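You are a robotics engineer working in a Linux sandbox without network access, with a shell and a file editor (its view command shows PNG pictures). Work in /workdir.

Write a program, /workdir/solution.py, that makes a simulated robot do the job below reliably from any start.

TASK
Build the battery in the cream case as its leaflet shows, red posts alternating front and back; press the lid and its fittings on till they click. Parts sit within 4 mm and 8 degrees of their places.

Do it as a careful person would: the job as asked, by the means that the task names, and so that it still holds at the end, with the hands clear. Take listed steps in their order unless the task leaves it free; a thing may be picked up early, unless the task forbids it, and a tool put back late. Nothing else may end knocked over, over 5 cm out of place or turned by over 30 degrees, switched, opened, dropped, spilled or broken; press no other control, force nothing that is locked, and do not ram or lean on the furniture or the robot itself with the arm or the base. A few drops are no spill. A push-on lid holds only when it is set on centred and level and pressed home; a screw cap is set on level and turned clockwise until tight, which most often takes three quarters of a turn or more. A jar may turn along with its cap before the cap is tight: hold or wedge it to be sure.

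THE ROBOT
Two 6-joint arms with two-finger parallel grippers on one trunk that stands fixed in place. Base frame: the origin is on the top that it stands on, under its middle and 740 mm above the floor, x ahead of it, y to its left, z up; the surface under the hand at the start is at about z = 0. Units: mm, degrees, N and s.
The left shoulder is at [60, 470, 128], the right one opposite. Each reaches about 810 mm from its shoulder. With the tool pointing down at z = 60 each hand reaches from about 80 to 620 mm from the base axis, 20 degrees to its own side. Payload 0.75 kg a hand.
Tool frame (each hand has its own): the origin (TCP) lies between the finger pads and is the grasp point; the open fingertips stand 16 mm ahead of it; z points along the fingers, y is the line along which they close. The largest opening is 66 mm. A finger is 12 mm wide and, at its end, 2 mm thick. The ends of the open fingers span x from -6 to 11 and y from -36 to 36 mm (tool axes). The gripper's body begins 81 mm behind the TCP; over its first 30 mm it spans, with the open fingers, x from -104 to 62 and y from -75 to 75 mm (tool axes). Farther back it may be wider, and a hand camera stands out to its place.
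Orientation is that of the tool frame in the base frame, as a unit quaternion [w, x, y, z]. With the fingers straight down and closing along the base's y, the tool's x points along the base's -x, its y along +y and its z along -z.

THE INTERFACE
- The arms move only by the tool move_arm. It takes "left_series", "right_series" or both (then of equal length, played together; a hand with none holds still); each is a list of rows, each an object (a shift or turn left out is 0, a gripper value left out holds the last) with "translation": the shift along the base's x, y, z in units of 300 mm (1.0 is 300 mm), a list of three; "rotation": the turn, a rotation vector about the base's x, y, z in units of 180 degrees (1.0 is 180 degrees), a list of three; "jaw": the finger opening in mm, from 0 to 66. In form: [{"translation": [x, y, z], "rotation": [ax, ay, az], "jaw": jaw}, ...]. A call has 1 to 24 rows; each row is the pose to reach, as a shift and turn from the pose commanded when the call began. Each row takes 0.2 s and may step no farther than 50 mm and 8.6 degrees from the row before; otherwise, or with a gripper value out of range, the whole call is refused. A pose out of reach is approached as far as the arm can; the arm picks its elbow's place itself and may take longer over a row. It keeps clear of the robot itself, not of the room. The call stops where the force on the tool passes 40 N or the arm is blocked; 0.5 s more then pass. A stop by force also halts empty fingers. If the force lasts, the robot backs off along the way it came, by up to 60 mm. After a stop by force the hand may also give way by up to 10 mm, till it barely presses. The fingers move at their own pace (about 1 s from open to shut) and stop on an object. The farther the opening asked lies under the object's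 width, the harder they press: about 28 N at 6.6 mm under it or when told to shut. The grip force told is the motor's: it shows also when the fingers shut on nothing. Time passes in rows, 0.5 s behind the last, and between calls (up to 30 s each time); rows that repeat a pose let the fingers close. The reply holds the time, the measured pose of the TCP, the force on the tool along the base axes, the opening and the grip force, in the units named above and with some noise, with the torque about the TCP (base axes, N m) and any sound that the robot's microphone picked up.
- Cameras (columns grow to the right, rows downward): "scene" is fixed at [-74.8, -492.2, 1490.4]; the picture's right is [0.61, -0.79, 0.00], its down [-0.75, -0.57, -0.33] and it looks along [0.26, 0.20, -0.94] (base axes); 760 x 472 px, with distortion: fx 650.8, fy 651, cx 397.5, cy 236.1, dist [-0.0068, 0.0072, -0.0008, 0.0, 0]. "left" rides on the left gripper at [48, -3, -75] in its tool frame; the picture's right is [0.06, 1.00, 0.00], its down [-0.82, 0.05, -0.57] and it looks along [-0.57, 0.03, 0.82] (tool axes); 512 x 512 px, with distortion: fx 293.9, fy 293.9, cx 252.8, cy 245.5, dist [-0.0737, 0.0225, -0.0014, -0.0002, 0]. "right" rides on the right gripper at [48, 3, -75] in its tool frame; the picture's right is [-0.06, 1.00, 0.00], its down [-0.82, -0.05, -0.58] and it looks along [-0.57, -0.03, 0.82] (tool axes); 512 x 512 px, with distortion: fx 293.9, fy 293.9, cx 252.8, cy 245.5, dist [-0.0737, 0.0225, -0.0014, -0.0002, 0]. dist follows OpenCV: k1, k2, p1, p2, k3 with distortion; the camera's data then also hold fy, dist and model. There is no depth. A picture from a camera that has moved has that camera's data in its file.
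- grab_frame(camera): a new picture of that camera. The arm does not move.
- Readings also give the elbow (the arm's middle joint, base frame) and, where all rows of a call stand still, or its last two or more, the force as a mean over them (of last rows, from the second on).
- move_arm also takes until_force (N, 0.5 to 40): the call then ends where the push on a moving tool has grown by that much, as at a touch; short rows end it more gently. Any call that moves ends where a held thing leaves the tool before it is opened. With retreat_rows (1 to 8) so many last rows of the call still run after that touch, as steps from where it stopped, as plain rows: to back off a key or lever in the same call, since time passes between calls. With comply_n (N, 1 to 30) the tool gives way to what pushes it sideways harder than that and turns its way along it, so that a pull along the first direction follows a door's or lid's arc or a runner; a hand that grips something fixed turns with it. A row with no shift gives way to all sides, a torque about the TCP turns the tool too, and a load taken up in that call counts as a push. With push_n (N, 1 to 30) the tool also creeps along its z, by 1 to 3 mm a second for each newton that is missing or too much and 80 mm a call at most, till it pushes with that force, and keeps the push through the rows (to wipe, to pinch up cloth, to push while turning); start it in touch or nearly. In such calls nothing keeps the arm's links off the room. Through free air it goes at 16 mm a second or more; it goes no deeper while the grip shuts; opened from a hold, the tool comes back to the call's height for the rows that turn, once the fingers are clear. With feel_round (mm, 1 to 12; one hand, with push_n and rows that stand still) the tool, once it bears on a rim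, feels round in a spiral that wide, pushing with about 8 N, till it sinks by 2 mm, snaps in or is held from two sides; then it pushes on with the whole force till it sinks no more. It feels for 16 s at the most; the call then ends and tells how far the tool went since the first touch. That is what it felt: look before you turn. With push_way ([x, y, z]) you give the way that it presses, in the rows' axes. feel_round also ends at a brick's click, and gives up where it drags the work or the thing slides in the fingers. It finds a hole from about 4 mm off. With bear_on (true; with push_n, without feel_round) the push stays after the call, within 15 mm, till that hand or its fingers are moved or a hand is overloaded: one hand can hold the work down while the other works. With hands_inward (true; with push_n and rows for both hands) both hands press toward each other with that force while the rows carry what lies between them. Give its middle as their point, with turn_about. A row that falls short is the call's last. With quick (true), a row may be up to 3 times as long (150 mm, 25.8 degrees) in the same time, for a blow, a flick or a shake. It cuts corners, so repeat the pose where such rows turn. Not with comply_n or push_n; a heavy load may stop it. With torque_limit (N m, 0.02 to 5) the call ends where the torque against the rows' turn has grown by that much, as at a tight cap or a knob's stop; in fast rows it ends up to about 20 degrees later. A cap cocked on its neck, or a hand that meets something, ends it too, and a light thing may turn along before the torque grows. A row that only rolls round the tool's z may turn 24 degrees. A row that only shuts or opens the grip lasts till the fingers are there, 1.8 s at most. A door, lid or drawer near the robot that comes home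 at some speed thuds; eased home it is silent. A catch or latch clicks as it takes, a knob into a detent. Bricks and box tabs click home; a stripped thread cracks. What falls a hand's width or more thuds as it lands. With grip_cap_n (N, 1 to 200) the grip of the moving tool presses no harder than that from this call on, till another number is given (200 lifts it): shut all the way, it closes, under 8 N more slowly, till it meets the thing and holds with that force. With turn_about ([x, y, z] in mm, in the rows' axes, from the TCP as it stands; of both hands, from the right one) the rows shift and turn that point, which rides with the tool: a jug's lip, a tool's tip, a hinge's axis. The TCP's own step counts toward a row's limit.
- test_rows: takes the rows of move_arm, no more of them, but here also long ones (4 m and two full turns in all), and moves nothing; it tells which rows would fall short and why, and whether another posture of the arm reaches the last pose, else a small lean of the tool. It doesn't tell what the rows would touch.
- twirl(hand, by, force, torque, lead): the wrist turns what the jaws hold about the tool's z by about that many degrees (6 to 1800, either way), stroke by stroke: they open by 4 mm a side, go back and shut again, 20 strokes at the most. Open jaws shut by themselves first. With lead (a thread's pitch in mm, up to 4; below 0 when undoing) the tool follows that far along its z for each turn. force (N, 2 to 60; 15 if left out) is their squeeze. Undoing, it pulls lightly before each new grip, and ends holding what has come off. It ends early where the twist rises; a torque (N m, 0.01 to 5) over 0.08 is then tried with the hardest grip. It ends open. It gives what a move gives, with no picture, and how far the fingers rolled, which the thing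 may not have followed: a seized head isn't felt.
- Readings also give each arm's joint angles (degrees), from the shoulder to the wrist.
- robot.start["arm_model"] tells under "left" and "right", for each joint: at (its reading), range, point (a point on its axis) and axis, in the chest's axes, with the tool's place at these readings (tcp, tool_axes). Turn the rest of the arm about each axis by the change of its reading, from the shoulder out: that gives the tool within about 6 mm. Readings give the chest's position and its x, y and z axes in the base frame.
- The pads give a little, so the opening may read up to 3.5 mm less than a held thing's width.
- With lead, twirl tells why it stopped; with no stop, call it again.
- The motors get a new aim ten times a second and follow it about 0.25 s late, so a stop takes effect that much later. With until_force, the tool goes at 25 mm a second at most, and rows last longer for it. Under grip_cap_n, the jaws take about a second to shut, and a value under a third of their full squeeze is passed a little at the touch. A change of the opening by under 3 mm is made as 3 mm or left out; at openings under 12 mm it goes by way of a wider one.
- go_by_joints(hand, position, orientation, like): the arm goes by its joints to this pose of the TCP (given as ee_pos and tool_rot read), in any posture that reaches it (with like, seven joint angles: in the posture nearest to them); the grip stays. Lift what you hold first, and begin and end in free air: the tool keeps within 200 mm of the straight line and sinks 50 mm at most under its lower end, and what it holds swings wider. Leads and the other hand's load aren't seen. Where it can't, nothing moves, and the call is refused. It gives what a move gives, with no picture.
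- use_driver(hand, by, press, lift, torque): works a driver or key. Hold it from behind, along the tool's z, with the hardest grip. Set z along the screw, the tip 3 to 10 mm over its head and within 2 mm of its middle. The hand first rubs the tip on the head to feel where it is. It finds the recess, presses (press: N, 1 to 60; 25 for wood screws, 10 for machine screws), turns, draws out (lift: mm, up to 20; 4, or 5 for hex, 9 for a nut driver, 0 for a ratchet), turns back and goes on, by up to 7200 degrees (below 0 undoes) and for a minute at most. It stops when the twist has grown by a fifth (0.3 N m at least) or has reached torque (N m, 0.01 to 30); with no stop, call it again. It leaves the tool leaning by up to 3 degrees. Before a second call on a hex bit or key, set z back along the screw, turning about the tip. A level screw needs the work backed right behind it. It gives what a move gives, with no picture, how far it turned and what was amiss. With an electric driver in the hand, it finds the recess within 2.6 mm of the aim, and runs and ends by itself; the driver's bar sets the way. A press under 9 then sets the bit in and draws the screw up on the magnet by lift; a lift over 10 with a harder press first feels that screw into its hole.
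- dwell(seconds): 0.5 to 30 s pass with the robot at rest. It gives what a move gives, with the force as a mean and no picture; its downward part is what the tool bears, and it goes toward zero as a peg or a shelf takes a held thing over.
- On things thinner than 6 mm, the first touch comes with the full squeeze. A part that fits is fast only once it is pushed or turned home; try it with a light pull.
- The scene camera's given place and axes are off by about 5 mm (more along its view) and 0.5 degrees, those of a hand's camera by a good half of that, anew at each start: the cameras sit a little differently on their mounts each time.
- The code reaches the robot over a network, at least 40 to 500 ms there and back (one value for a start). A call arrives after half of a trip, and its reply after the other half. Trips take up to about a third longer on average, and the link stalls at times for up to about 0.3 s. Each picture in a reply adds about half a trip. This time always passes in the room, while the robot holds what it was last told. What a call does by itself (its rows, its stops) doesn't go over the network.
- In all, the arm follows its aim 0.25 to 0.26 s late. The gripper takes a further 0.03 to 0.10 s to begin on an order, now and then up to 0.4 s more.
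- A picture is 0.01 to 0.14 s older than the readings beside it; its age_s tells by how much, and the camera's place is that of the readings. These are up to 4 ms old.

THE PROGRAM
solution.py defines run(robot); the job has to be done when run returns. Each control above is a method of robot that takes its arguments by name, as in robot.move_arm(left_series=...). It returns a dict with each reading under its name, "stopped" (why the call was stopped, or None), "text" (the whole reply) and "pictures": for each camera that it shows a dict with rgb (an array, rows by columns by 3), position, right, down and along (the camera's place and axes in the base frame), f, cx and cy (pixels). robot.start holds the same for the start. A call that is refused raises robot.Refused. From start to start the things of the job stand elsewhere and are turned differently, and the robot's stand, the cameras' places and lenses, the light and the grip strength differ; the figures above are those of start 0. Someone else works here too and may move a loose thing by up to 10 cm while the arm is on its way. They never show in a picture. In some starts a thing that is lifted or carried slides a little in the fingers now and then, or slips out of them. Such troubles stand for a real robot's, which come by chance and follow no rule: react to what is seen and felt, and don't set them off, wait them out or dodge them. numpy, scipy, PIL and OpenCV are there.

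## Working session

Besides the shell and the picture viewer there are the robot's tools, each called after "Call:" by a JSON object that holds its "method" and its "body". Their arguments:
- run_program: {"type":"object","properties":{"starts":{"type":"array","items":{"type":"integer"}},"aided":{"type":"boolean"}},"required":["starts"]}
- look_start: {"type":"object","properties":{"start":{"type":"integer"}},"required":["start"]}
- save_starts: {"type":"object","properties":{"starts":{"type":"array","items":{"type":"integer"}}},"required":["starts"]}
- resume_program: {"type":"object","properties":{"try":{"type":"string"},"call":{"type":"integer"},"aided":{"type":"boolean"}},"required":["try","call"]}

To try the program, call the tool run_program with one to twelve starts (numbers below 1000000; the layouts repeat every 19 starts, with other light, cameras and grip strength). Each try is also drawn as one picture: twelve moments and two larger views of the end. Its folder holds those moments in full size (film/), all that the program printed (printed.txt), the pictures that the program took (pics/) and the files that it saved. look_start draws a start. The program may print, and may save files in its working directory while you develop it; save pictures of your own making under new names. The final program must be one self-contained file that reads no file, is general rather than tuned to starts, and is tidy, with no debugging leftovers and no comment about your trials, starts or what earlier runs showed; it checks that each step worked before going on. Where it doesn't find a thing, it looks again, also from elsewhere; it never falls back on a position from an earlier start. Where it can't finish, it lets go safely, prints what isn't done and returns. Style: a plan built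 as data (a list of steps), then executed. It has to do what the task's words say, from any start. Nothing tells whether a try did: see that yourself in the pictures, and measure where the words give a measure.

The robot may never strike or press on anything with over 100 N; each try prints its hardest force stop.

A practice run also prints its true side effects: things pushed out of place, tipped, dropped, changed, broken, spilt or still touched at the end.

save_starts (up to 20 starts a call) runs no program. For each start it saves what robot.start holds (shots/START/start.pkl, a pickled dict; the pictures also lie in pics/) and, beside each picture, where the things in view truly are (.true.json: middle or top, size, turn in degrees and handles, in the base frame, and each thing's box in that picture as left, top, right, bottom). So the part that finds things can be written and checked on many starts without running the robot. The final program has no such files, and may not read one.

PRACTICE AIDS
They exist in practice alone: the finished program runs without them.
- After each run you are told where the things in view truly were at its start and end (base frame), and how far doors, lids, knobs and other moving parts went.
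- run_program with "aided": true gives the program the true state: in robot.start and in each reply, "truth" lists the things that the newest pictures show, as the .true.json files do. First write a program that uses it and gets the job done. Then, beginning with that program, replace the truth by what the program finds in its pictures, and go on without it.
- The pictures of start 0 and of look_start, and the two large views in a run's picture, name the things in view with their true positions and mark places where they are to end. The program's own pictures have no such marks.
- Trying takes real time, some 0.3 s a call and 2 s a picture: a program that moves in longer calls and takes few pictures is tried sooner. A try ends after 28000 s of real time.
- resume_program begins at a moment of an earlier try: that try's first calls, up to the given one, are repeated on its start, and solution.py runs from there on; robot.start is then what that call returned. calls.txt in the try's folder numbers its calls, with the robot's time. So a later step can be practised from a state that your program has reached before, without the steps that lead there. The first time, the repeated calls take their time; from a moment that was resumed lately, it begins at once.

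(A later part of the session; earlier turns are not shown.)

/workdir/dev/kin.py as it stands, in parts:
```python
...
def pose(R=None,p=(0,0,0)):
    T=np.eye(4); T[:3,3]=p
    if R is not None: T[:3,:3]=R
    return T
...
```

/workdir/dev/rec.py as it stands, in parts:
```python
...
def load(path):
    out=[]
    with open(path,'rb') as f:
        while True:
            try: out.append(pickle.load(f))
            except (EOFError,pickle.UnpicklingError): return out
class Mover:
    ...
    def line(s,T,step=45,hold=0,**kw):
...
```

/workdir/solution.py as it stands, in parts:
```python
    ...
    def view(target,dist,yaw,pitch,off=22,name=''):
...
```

```bash
cd /workdir/runs/004_start14; head -95 printed.txt | cut -c1-170; cat > /workdir/dev/mont.py <<'EOF'
import sys
from PIL import Image, ImageDraw
def mont(files,out,cols=3,size=600,crop=None):
    ims=[]
    for f in files:
        im=Image.open(f).convert('RGB')
        if crop: im=im.crop(crop)
        im=im.resize((size,int(size*im.size[1]/im.size[0])),Image.LANCZOS)
        ImageDraw.Draw(im).text((4,4),f.split('/')[-1],fill=(255,0,255)); ims.append(im)
    h=max(i.size[1] for i in ims)
    W=Image.new('RGB',(cols*size,h*((len(ims)+cols-1)//cols)))
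    for i,im in enumerate(ims): W.paste(im,((i%cols)*size,(i//cols)*h))
    W.save(out)
if __name__=='__main__':
    mont(sys.argv[3:],'/tmp/a.png',int(sys.argv[1]),int(sys.argv[2]))
EOF
python3 /workdir/dev/mont.py 3 600 $(ls pics/*right.png | sed -n 2,10p)
```

```text
6 case 0 0 [ 265.63 -102.    187.51] None [ 0.1   0.46  0.41  0.    0.43 -0.3 ] [-0.37 -0.07 -0.37]
10 case 0 30 [ 216.72 -102.    179.03] None [-0.12  0.99  0.13  0.37  0.2  -0.09] [-0.26  0.06 -0.47]
14 case 90 0 [260.   -90.37 187.51] None [ 0.18  0.35  0.45 -0.3   0.29  0.18] [ 0.21 -0.16 -0.56]
18 case 90 30 [ 260.   -139.28  179.03] None [ 0.21  0.8  -0.14 -0.53  0.47  0.09] [-0.12  0.32  0.13]
22 case 180 0 [248.37 -96.   187.51] None [-0.07  0.21  0.54  0.1   0.05  0.03] [-0.03  0.09  0.09]
26 case 180 15 [273.38 -96.   186.49] None [ 0.03  0.2   0.38 -0.28 -0.12  0.11] [-0.17 -0.33 -0.2 ]
30 case -90 0 [ 254.   -107.63  187.51] None [-0.04  1.63 -0.17  0.1   0.34 -0.04] [0.11 0.4  0.5 ]
34 pack 31 0 [117.66 -65.49 141.54] None [-0.09  0.19  0.03  0.    0.28  0.11] [ 0.22 -0.05  0.03]
38 pack 31 30 [ 91.4  -81.27 142.78] None [-0.13  0.32 -0.24  0.47  0.36 -0.09] [0.14 0.11 0.49]
42 pack 121 0 [ 94.49 -55.34 141.54] None [ 0.25  0.1  -0.01 -0.2   0.41  0.15] [-0.28 -0.1  -0.25]
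46 pack 121 40 [115.33 -90.03 139.65] None [ 0.03  0.11 -0.15 -0.45  0.63 -0.05] [ 0.1  -0.24 -0.23]
50 pack 76 30 [100.77 -85.34 142.78] None [ 0.    0.31 -0.04 -0.06  0.37 -0.04] [-0.02 -0.08 -0.36]
54 lid 0 0 [ 439.38 -113.    140.26] None [-0.06  2.18 -0.38  0.1   0.5  -0.16] [ 0.21  0.47 -0.33]
58 lid 0 15 [ 411.92 -113.    138.32] None [-0.04  0.89 -0.38  0.4   0.37 -0.06] [-0.59  0.46  0.06]
62 lid 90 0 [ 436.   -103.62  140.26] None [ 0.14  2.06  0.07 -0.2   0.37  0.04] [ 0.24 -0.4  -0.01]
66 lid 90 25 [ 436.   -148.7   133.09] None [ 0.19  0.45 -0.27 -0.74  0.4   0.4 ] [ 0.07 -0.21  0.1 ]
70 lid 45 15 [ 420.22 -127.02  138.32] None [-0.13  0.19  0.18  0.05  0.13  0.12] [-0.06  0.12 -0.09]
74 link 0 0 [ 381.76 -441.     56.67] None [ 0.05 -0.1  -0.4   0.    0.8  -0.15] [-0.16  0.17 -0.23]
78 link 100 30 [ 367.62 -446.92   59.12] None [ 0.04  0.06  0.41 -0.36 -0.33  0.13] [-0.17 -0.25 -0.39]
82 pillar 0 0 [ 237.51 -396.     81.41] None [-0.13 -0.32  0.14  0.2   0.28 -0.23] [0.3  0.06 0.33]
86 pillar 90 30 [ 224.   -409.41   81.44] None [ 0.27  0.04 -0.43 -0.7   0.45  0.36] [-0.02  0.13 -0.09]
90 strip 73 0 [ 111.72 -165.55  100.64] None [-0.06 -0.08  0.1   0.3   0.49 -0.36] [-0.07  0.08  0.34]
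94 strip 73 40 [  94.02 -223.45   85.71] None [ -6.53  18.89 -22.12  26.34  23.95 -28.31] [-0.49 -0.3  -0.15]
98 strip 163 30 [ 142.14 -181.91   93.38] None [ 0.26  0.11 -0.45 -0.57  0.23  0.54] [ 0.16  0.07 -0.13]
102 eye 0 0 [ 363.76 -388.     61.67] None [ 0.09 -0.14 -0.06  0.1   0.7  -0.01] [ 0.11 -0.12 -0.01]
106 eye 90 30 [ 348.   -394.59   64.12] None [ 0.36 -0.28 -0.02 -0.56  0.29  0.84] [-0.29  0.22  0.13]
110 red 0 0 [ 471.51 -508.     71.41] None [ 0.08 -0.1   0.29  0.4   0.42 -0.32] [-0.21 -0.02 -0.09]
114 red -60 30 [ 444.2  -492.29   71.44] None [-0.17  0.04  0.01  0.53  0.27 -0.57] [-0.1   0.23  0.04]
50.0 0.1 120.4
40.0 0.0 121.5
30.0 0.0 122.6
20.0 0.1 123.7
10.0 0.0 124.8
0.0 25.9 125.9
0 0 [ 0.2 -1.3 -4.6] [-0.11  0.77  0.21 -0.2   0.22 -0.01] [-1.2, -1.7, -1.7]
0 2 [ 0.2 -1.3 -4.6] [ 0.11  0.46  0.51 -0.2   0.23  0.21] [-4.2, -3.4, -3.1]
0 4 [ 1.9 -1.6 -3.9] [ 0.13  0.25  0.52 -0.2   0.23  0.13] [-5.4, -3.2, -3.2]
0 6 [ 2.9 -1.2 -4.1] [ 0.35  0.15  0.63 -0.2   0.23  0.35] [-5.0, -3.5, -2.9]
0 8 [ 5.1 -1.5 -4.6] [ 0.27  0.14  0.74 -0.2   0.23  0.27] [-5.3, -2.8, -2.1]
0 10 [ 6.6 -1.2 -4.8] [ 0.28  0.23  0.75 -0.2   0.22  0.38] [-4.9, -3.5, -2.9]
0 12 [ 8.2 -1.9 -5.9] [ 0.2   0.12  1.07 -0.2   0.02  0.3 ] [-5.3, -3.1, -2.2]
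0 10 [ 8.2 -1.9 -5.9] [-0.02  0.43  0.75 -0.2   0.02  0.08] [-2.5, -1.3, -2.1]
0 8 [ 8.2 -1.9 -5.9] [-0.23  0.74  0.44 -0.2   0.03 -0.13] [1.7, 0.9, 0.2]
0 6 [ 7.7 -1.1 -6.1] [-0.25  1.05  0.13 -0.2   0.03 -0.05] [5.7, 2.7, 1.1]
0 4 [ 6.5 -1.1 -6.2] [-0.37  1.25 -0.08 -0.2   0.03 -0.17] [6.2, 4.7, 2.4]
0 2 [ 4.  -0.3 -5.6] [-0.09  1.16  0.01 -0.2   0.03  0.01] [6.1, 3.8, 1.8]
0 0 [ 1.4 -0.3 -6. ] [-0.11  1.17  0.01 -0.2   0.02 -0.01] [5.7, 4.2, 2.4]
0 -2 [-0.5 -0.6 -5.7] [-0.14  1.07  0.11 -0.2   0.02 -0.04] [6.6, 3.9, 1.5]
0 -4 [-1.8 -1.1 -6.5] [-0.27  1.18  0.11 -0.2   0.01 -0.17] [6.2, 4.6, 2.7]
0 -6 [-4.  -1.7 -6.2] [-0.4   1.08  0.11 -0.2   0.   -0.2 ] [6.3, 3.2, 3.0]
0 -8 [-5.8 -0.7 -5.6] [-0.23  1.19 -0.08 -0.2  -0.01 -0.03] [7.2, 5.0, 2.2]
0 -10 [-8.4 -0.7 -6.1] [-0.17  1.09  0.13 -0.2  -0.02 -0.07] [5.7, 3.8, 3.6]
0 -12 [-10.4   0.   -5.5] [-0.01  1.09  0.04 -0.2  -0.03  0.09] [7.5, 4.8, 2.3]
0 -10 [-10.5   0.   -5.6] [ 0.23  0.79  0.33 -0.2  -0.02  0.33] [3.2, 1.3, 0.5]
0 -8 [-9.7 -0.9 -5.5] [ 0.17  0.49  0.62 -0.2  -0.01  0.27] [0.1, -0.1, 0.3]
0 -6 [-9.3 -2.  -5.7] [ 0.2   0.18  0.91 -0.2   0.    0.3 ] [-4.3, -1.9, -1.5]
0 -4 [-7.9 -2.5 -5.5] [ 0.13 -0.02  1.11 -0.2   0.01  0.23] [-4.1, -2.1, -2.4]
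0 -2 [-5.7 -2.3 -6. ] [ 0.16  0.07  1.01 -0.2   0.02  0.26] [-5.4, -3.2, -2.5]
0 0 [-3.2 -2.1 -5.4] [ 0.19  0.17  0.91 -0.2   0.02  0.29] [-4.8, -3.6, -2.5]
1 0 [-2.9 -1.9 -5.1] [ 0.19  0.17  0.91 -0.2   0.02  0.19] [-4.6, -2.9, -3.7]
1 2 [-2.2 -1.3 -5.6] [-0.13  0.15  0.93 -0.2   0.02 -0.03] [-6.0, -4.1, -2.1]
1 4 [-1.7  1.2 -4.9] [-0.14  0.23  0.74 -0.2   0.03  0.06] [-4.2, -4.2, -3.4]
1 6 [-2.2  3.5 -5.3] [-0.05  0.21  0.86 -0.2   0.03  0.15] [-4.6, -3.9, -2.7]
1 8 [-1.7  4.9 -5.6] [-0.06  0.29  0.79 -0.2   0.03  0.04] [-5.2, -3.6, -2.0]
1 10 [-2.7  6.6 -5.4] [-0.07  0.06  1.01 -0.2   0.03  0.03] [-4.4, -3.7, -2.8]
1 12 [-1.9  8.5 -5. ] [-0.27  0.04  0.94 -0.2   0.02 -0.07] [-5.4, -4.2, -3.2]
1 10 [-2.1  8.9 -5.1] [ 0.23  0.36  0.71 -0.2   0.03  0.33] [-2.8, -2.3, -1.5]
1 8 [-1.4  7.8 -5.2] [ 0.24  0.59  0.39 -0.2   0.03  0.24] [-0.9, -0.6, -1.1]
1 6 [-1.1  7.4 -5.2] [ 0.45  0.81  0.16 -0.2   0.03  0.45] [2.9, 3.2, 2.4]
1 4 [ 0.   6.1 -5.3] [ 0.46  1.03 -0.06 -0.2   0.03  0.46] [4.3, 3.7, 2.8]
1 2 [ 0.9  4.  -5.9] [ 0.37  1.25 -0.07 -0.2   0.02  0.47] [6.0, 5.1, 3.2]
1 0 [ 0.7  1.8 -5.6] [ 0.29  1.17 -0.09 -0.2   0.02  0.39] [6.5, 4.5, 1.8]
1 -2 [ 0.2 -1.2 -6.3] [ 0.21  1.08  0.2  -0.2   0.02  0.31] [6.4, 6.4, 1.8]
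1 -4 [ 0.6 -3.2 -6.1] [ 0.23  1.1   0.09 -0.2   0.02  0.23] [5.3, 4.8, 1.6]
1 -6 [ 0.4 -4.2 -5.6] [ 0.45  1.11 -0.02 -0.2   0.01  0.45] [6.3, 3.6, 2.3]
1 -8 [-0.2 -6.4 -6.1] [ 0.38  1.02  0.17 -0.2   0.    0.48] [5.8, 5.1, 2.7]
1 -10 [ 0.6 -8.4 -5.7] [ 0.31  1.13  0.07 -0.2  -0.    0.41] [5.7, 5.0, 1.7]
1 -12 [  0.5 -10.5  -4.9] [ 0.34  1.04 -0.03 -0.2  -0.01  0.34] [6.3, 4.6, 2.0]
1 -10 [  0.  -10.7  -5.3] [ 0.01  0.73  0.27 -0.2  -0.    0.01] [3.4, 3.0, 1.5]
1 -8 [ -0.3 -10.2  -5.3] [-0.22  0.52  0.47 -0.2   0.   -0.12] [1.9, 1.8, -2.1]
1 -6 [-1.7 -8.2 -5.4] [-0.05  0.31  0.68 -0.2   0.01  0.05] [-0.5, -1.6, -0.6]
1 -4 [-2.6 -6.8 -5.4] [-0.07  0.1   0.89 -0.2   0.02  0.03] [-2.2, -2.9, -1.1]
1 -2 [-2.7 -4.4 -5.7] [ 0.01  0.18  0.9  -0.2   0.02  0.11] [-4.9, -5.1, -2.5]
1 0 [-1.9 -2.7 -4.7] [-0.11  0.17  0.81 -0.2   0.02 -0.01] [-4.7, -4.1, -2.5]
2 0 [-1.8 -2.7 -4.7] [-0.11  0.17  0.81 -0.2   0.02 -0.01] [-5.4, -3.8, -3.5]
2 2 [-2.1 -2.1 -3.8] [-0.01  0.21  0.95 -0.2  -0.16  0.19] [-2.9, -3.1, -3.7]
2 4 [-1.9 -2.3 -2.4] [-0.01  0.25  1.   -0.2  -0.25  0.19] [-3.9, -3.2, -4.4]
2 6 [-2.2 -2.1 -0.6] [-0.01  0.28  1.05 -0.2  -0.23  0.19] [-3.9, -2.6, -3.2]
2 8 [-1.9 -2.1  2. ] [-0.01  0.32  0.9  -0.2  -0.12  0.19] [-2.8, -1.9, -4.9]
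2 10 [-2.1 -2.2  2.5] [-0.01  0.35  1.15 -0.2  -0.3   0.19] [-4.4, -2.4, -4.3]
2 12 [-1.5 -1.8  5.1] [-0.01  0.38  1.   -0.2  -0.18  0.19] [-3.6, -2.0, -3.9]
2 10 [-1.5 -1.8  5.2] [-0.01  0.35  0.65 -0.2   0.2   0.19] [-0.6, -1.6, -0.8]
2 8 [-0.8 -1.2  5.2] [-0.01  0.32  0.3  -0.2   0.28  0.19] [1.3, -0.4, 1.6]
2 6 [-0.1 -0.9  4.1] [-0.01  0.28  0.05 -0.2   0.27  0.19] [2.0, 0.9, 3.9]
2 4 [ 0.  -0.7  3.3] [-0.01  0.25 -0.1  -0.2   0.25  0.19] [0.7, 0.5, 3.5]
```

View /tmp/a.png

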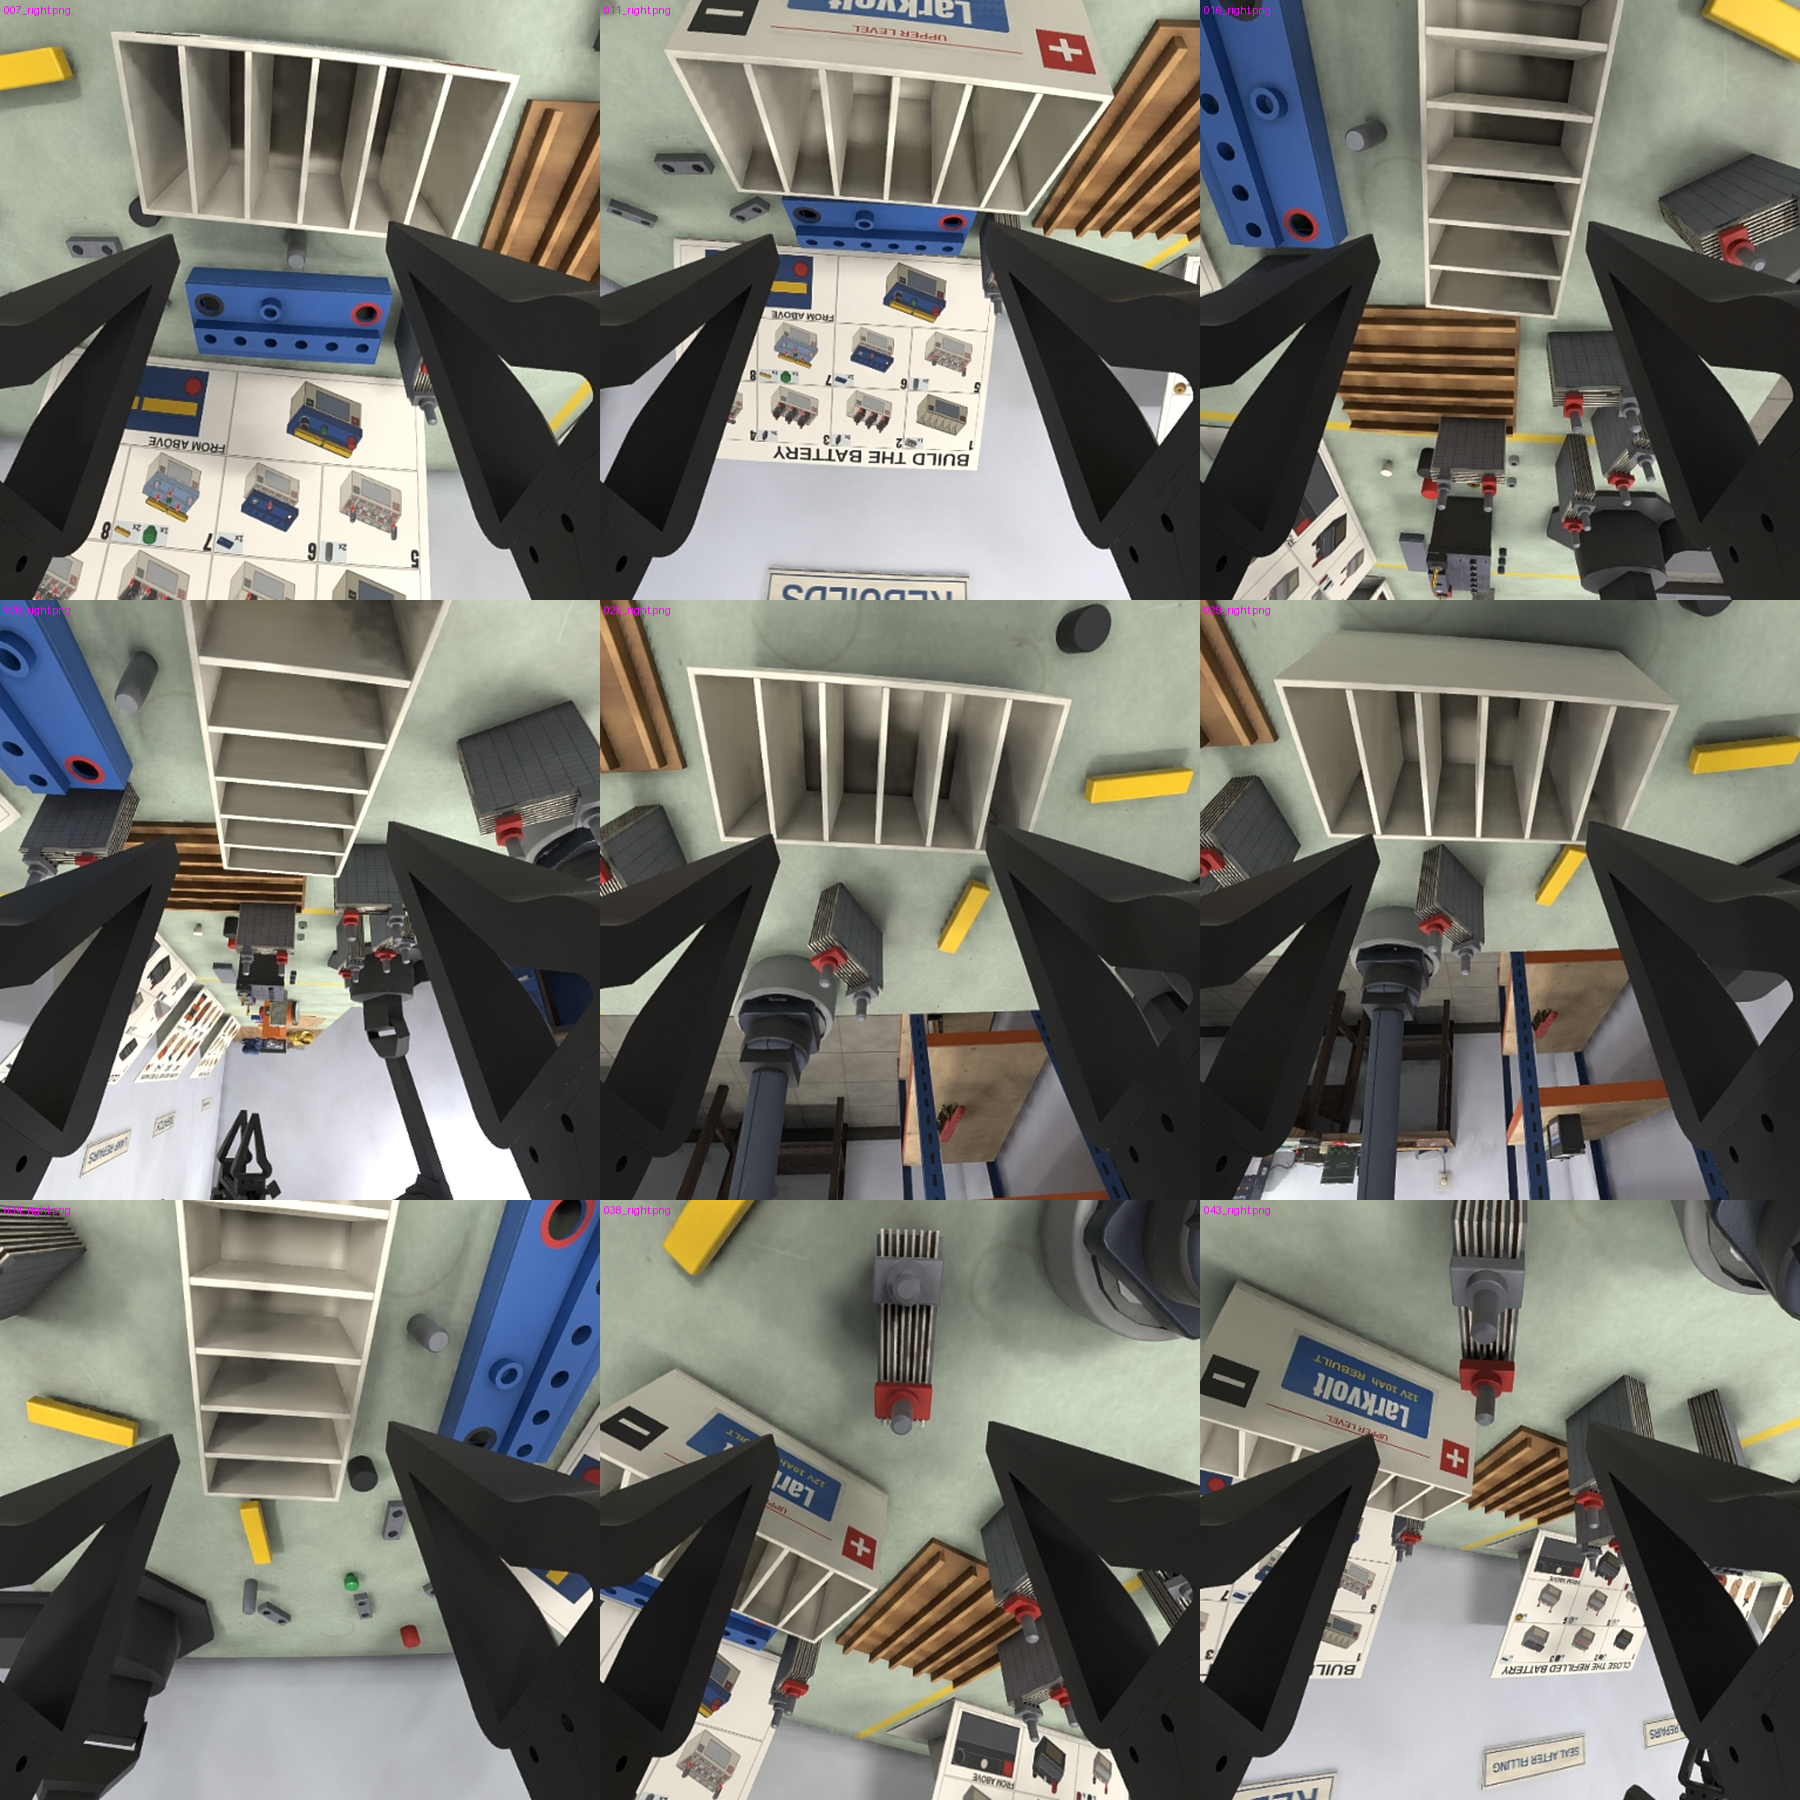

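```bash
cd /workdir/runs/004_start14; python3 /workdir/dev/mont.py 3 600 $(ls pics/*right.png | sed -n 11,19p); cp /tmp/a.png /tmp/b.png; python3 /workdir/dev/mont.py 4 480 $(ls pics/*right.png | sed -n 20,31p)
```

```text
(no output)
```

View /tmp/b.png

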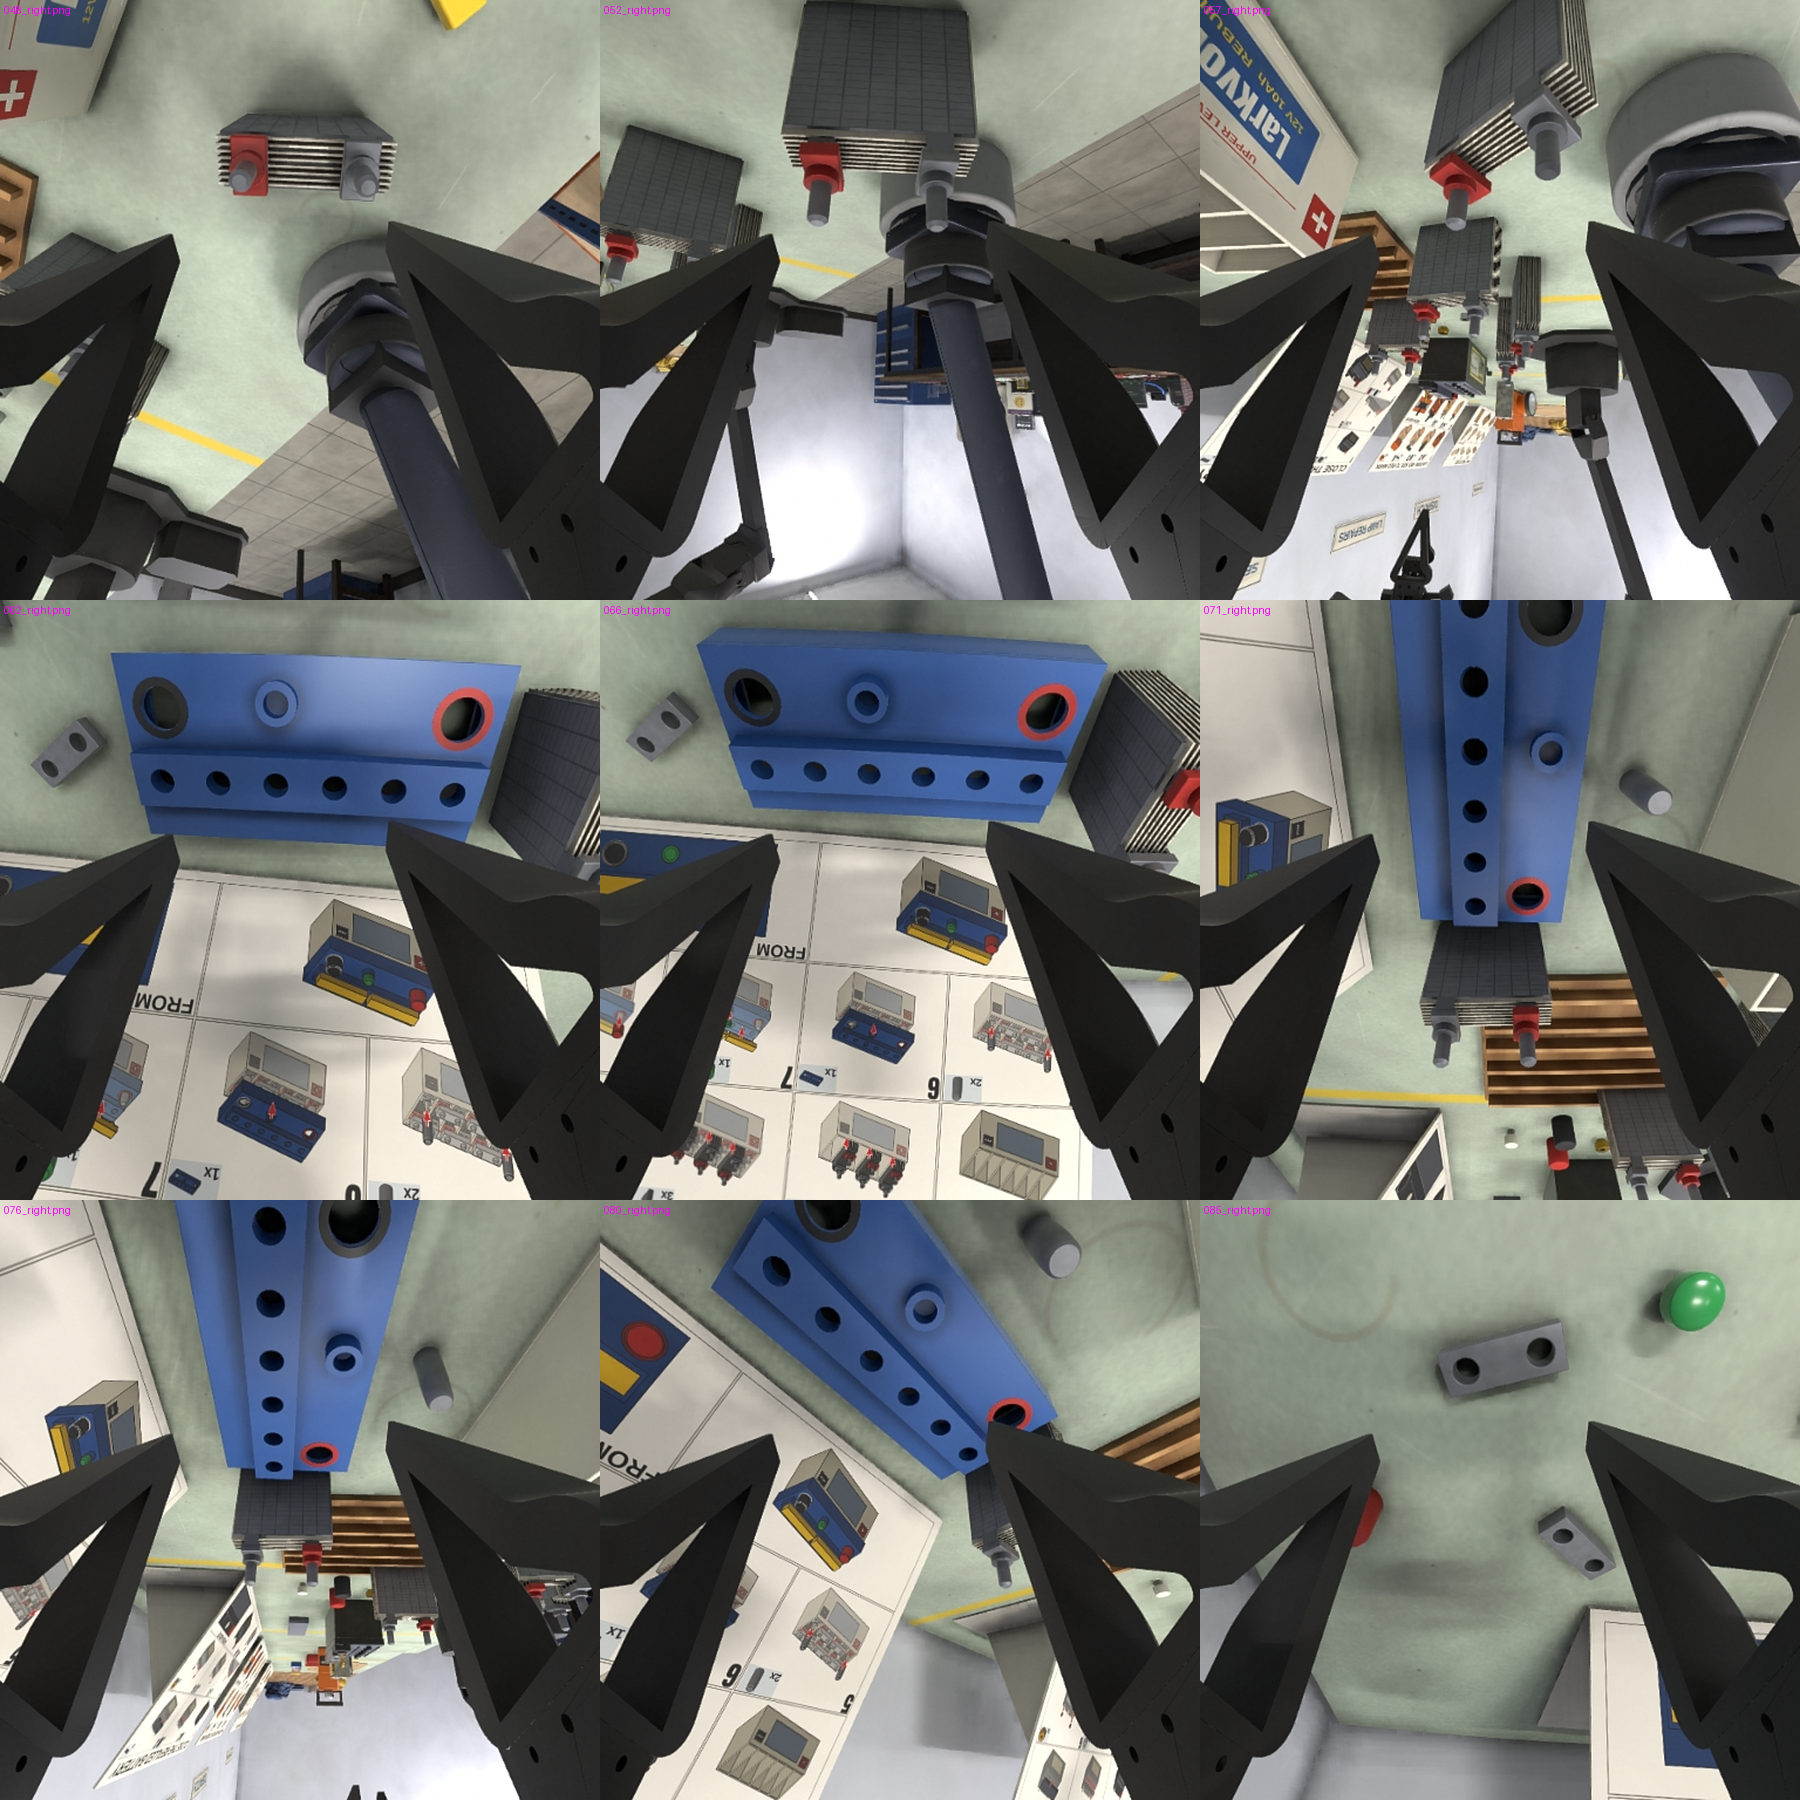

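View /tmp/a.png

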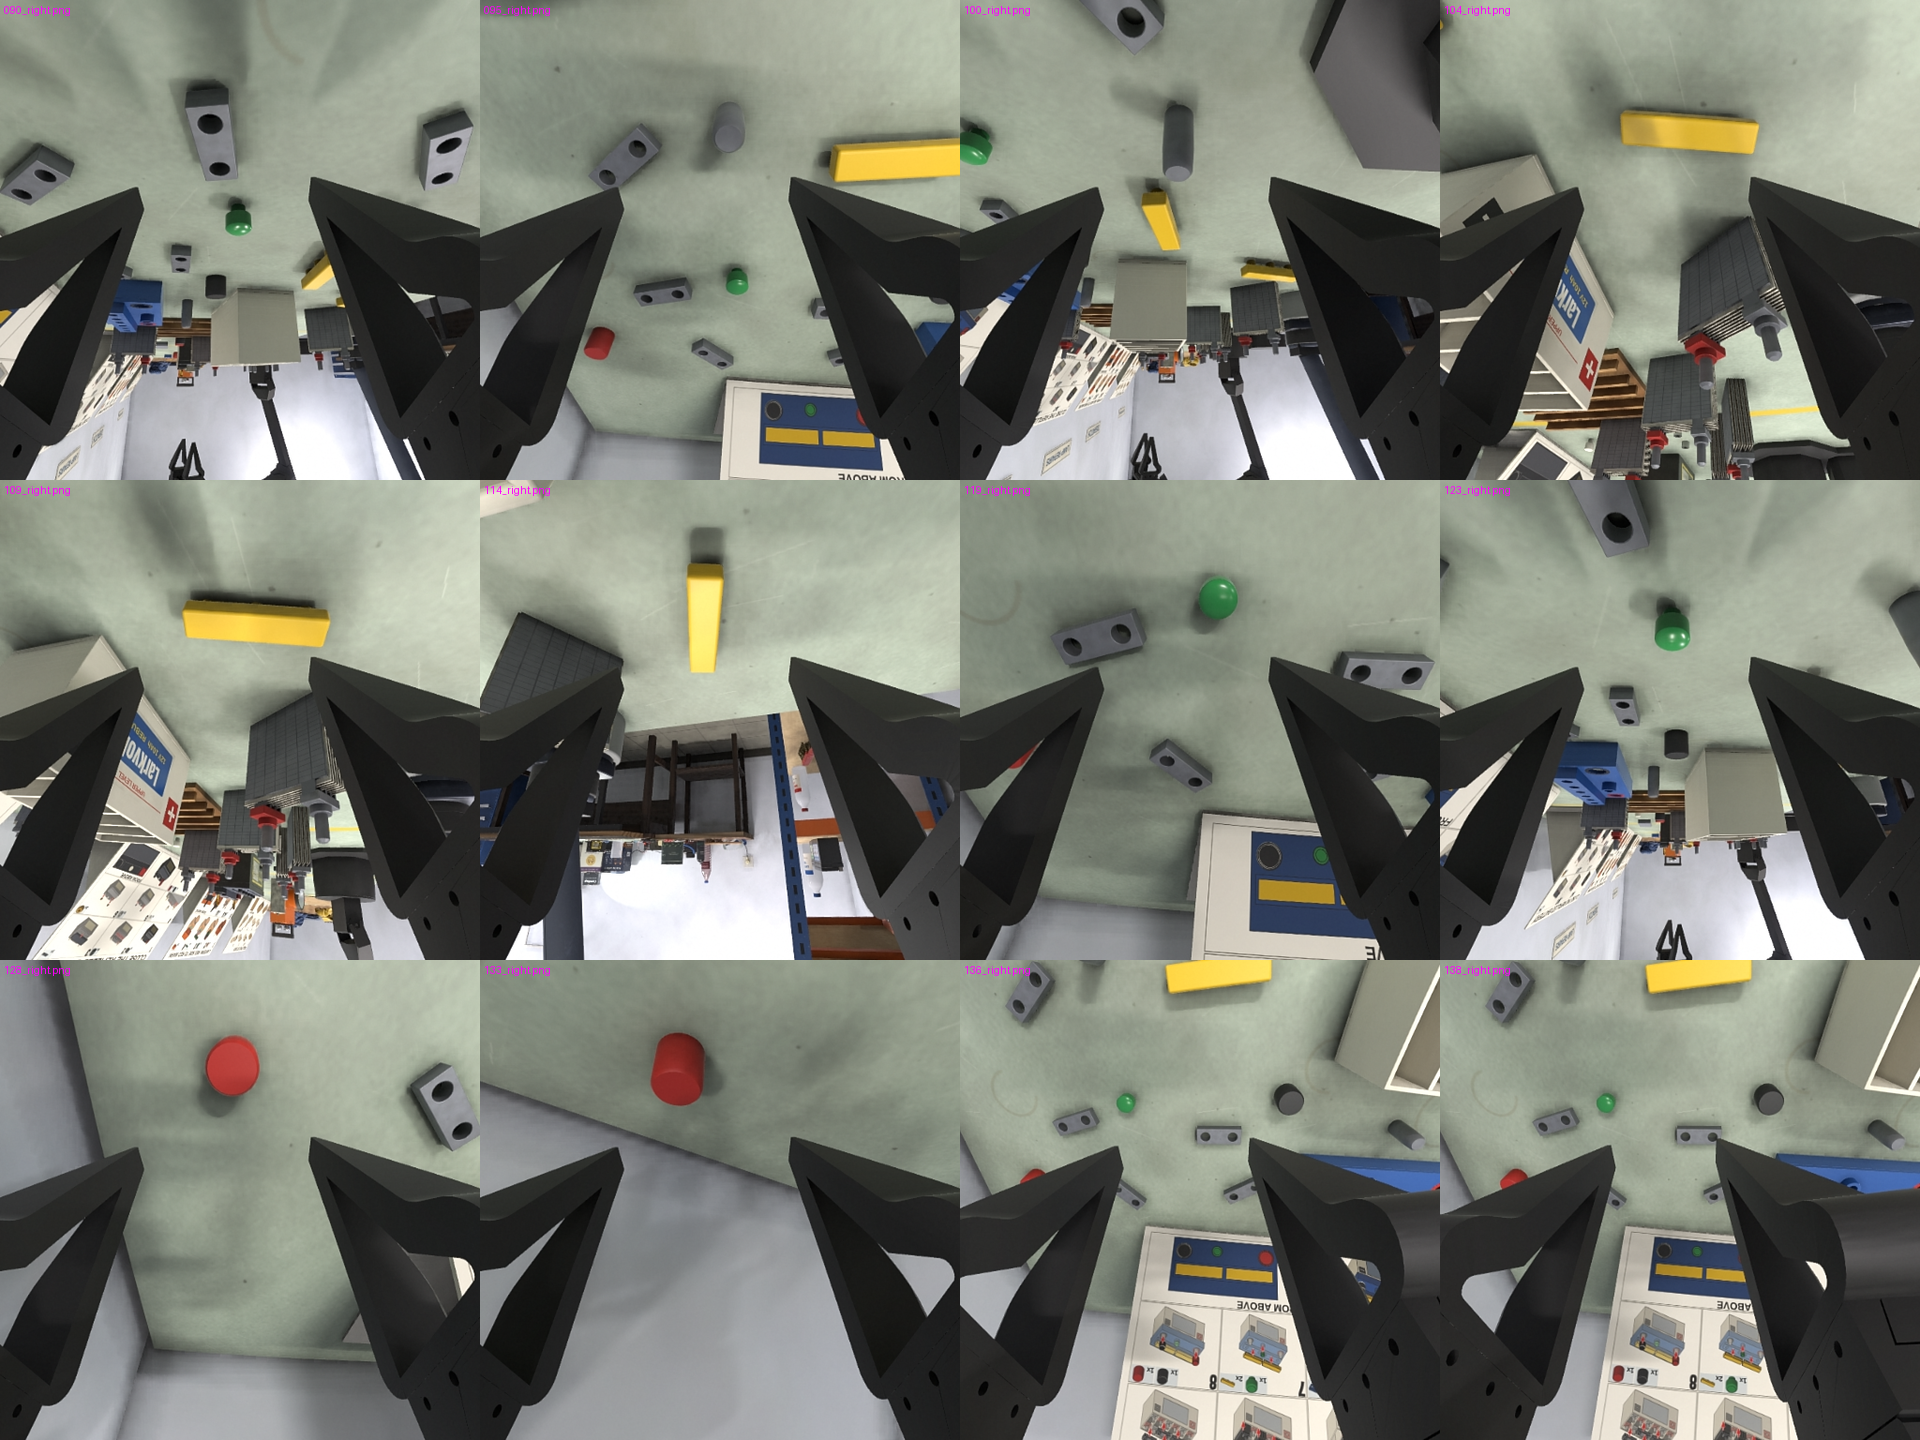

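```bash
cd /workdir
cat > dev/vis.py <<'EOF'
import numpy as np, cv2
from kin import *
def inv(T):
    return pose(T[:3,:3].T,-T[:3,:3].T@T[:3,3])
def twist(v): return pose(Rot.from_rotvec(v[3:]).as_matrix(),v[:3])
def untwist(T): return np.r_[T[:3,3],Rot.from_matrix(T[:3,:3]).as_rotvec()]
def app(T,P): return np.asarray(P)@T[:3,:3].T+T[:3,3]
class View:
    def __init__(s,p):
        s.rgb=p['rgb']; s.f=np.array([p['f'],p.get('fy',p['f'])]); s.c=np.array([p['cx'],p['cy']]); s.d=np.array(p['dist'],float)
        R=np.array([p['right'],p['down'],p['along']],float).T; u,_,vt=np.linalg.svd(R)
        s.T=pose(u@vt,p['position']); s.img=s.rgb.astype(np.float32); s.h,s.w=s.rgb.shape[:2]
    def proj(s,P):
        z=np.maximum(P[...,2],1.); x=P[...,0]/z; y=P[...,1]/z; r=np.minimum(x*x+y*y,4); k1,k2,p1,p2,k3=s.d
        g=1+r*(k1+r*(k2+r*k3))
        return np.stack([x*g+2*p1*x*y+p2*(r+2*x*x),y*g+p1*(r+2*y*y)+2*p2*x*y],-1)*s.f+s.c
    def rays(s,uv):
        K=np.array([[s.f[0],0,s.c[0]],[0,s.f[1],s.c[1]],[0,0,1]])
        n=cv2.undistortPoints(np.array(uv,float).reshape(-1,1,2),K,s.d).reshape(-1,2)
        return np.c_[n,np.ones(len(n))]
def sample(img,uv):
    sh=uv.shape[:-1]; m=uv.reshape(sh[0],-1,2).astype(np.float32)
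    o=cv2.remap(img,m[...,0],m[...,1],cv2.INTER_LINEAR,borderMode=cv2.BORDER_REPLICATE)
    return o.reshape(sh+img.shape[2:])
EOF
cat > dev/zoom.py <<'EOF'
import sys,cv2,numpy as np
def zoom(img,box,k,step=10):
    x0,y0,x1,y1=box
    c=cv2.resize(img[y0:y1,x0:x1],None,fx=k,fy=k,interpolation=cv2.INTER_CUBIC)
    for x in range((x0//step+1)*step,x1,step):
        X=int((x-x0+.5)*k); cv2.line(c,(X,0),(X,6),(255,0,255),1)
        if x%(2*step)==0: cv2.putText(c,str(x),(X-12,18),0,.4,(255,0,255),1)
    for y in range((y0//step+1)*step,y1,step):
        Y=int((y-y0+.5)*k); cv2.line(c,(0,Y),(6,Y),(255,0,255),1)
        if y%(2*step)==0: cv2.putText(c,str(y),(8,Y+4),0,.4,(255,0,255),1)
    return c
def hcat(ims):
    h=max(i.shape[0] for i in ims)
    return np.hstack([np.pad(i,((0,h-i.shape[0]),(0,4),(0,0))) for i in ims])
def vcat(ims):
    w=max(i.shape[1] for i in ims)
    return np.vstack([np.pad(i,((0,4),(0,w-i.shape[1]),(0,0))) for i in ims])
def save(im,f='/tmp/a.png'): cv2.imwrite(f,im[...,::-1])
EOF
cd dev; python3 -c "
from rec import *; from zoom import *
L=load('../runs/004_start14/log.pkl')
P=[(i,r['pictures']['right']) for i,(n,k,r) in enumerate(L) if n=='grab_frame']
print([i for i,_ in P])
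P=dict(P)
save(vcat([hcat([zoom(P[46]['rgb'],(145,80,335,205),5),zoom(P[34]['rgb'],(220,15,305,210),3)]),zoom(P[42]['rgb'],(175,85,350,180),6)]))
"
```

```text
[6, 10, 14, 18, 22, 26, 30, 34, 38, 42, 46, 50, 54, 58, 62, 66, 70, 74, 78, 82, 86, 90, 94, 98, 102, 106, 110, 114, 117, 119, 121, 123, 125, 127]
```

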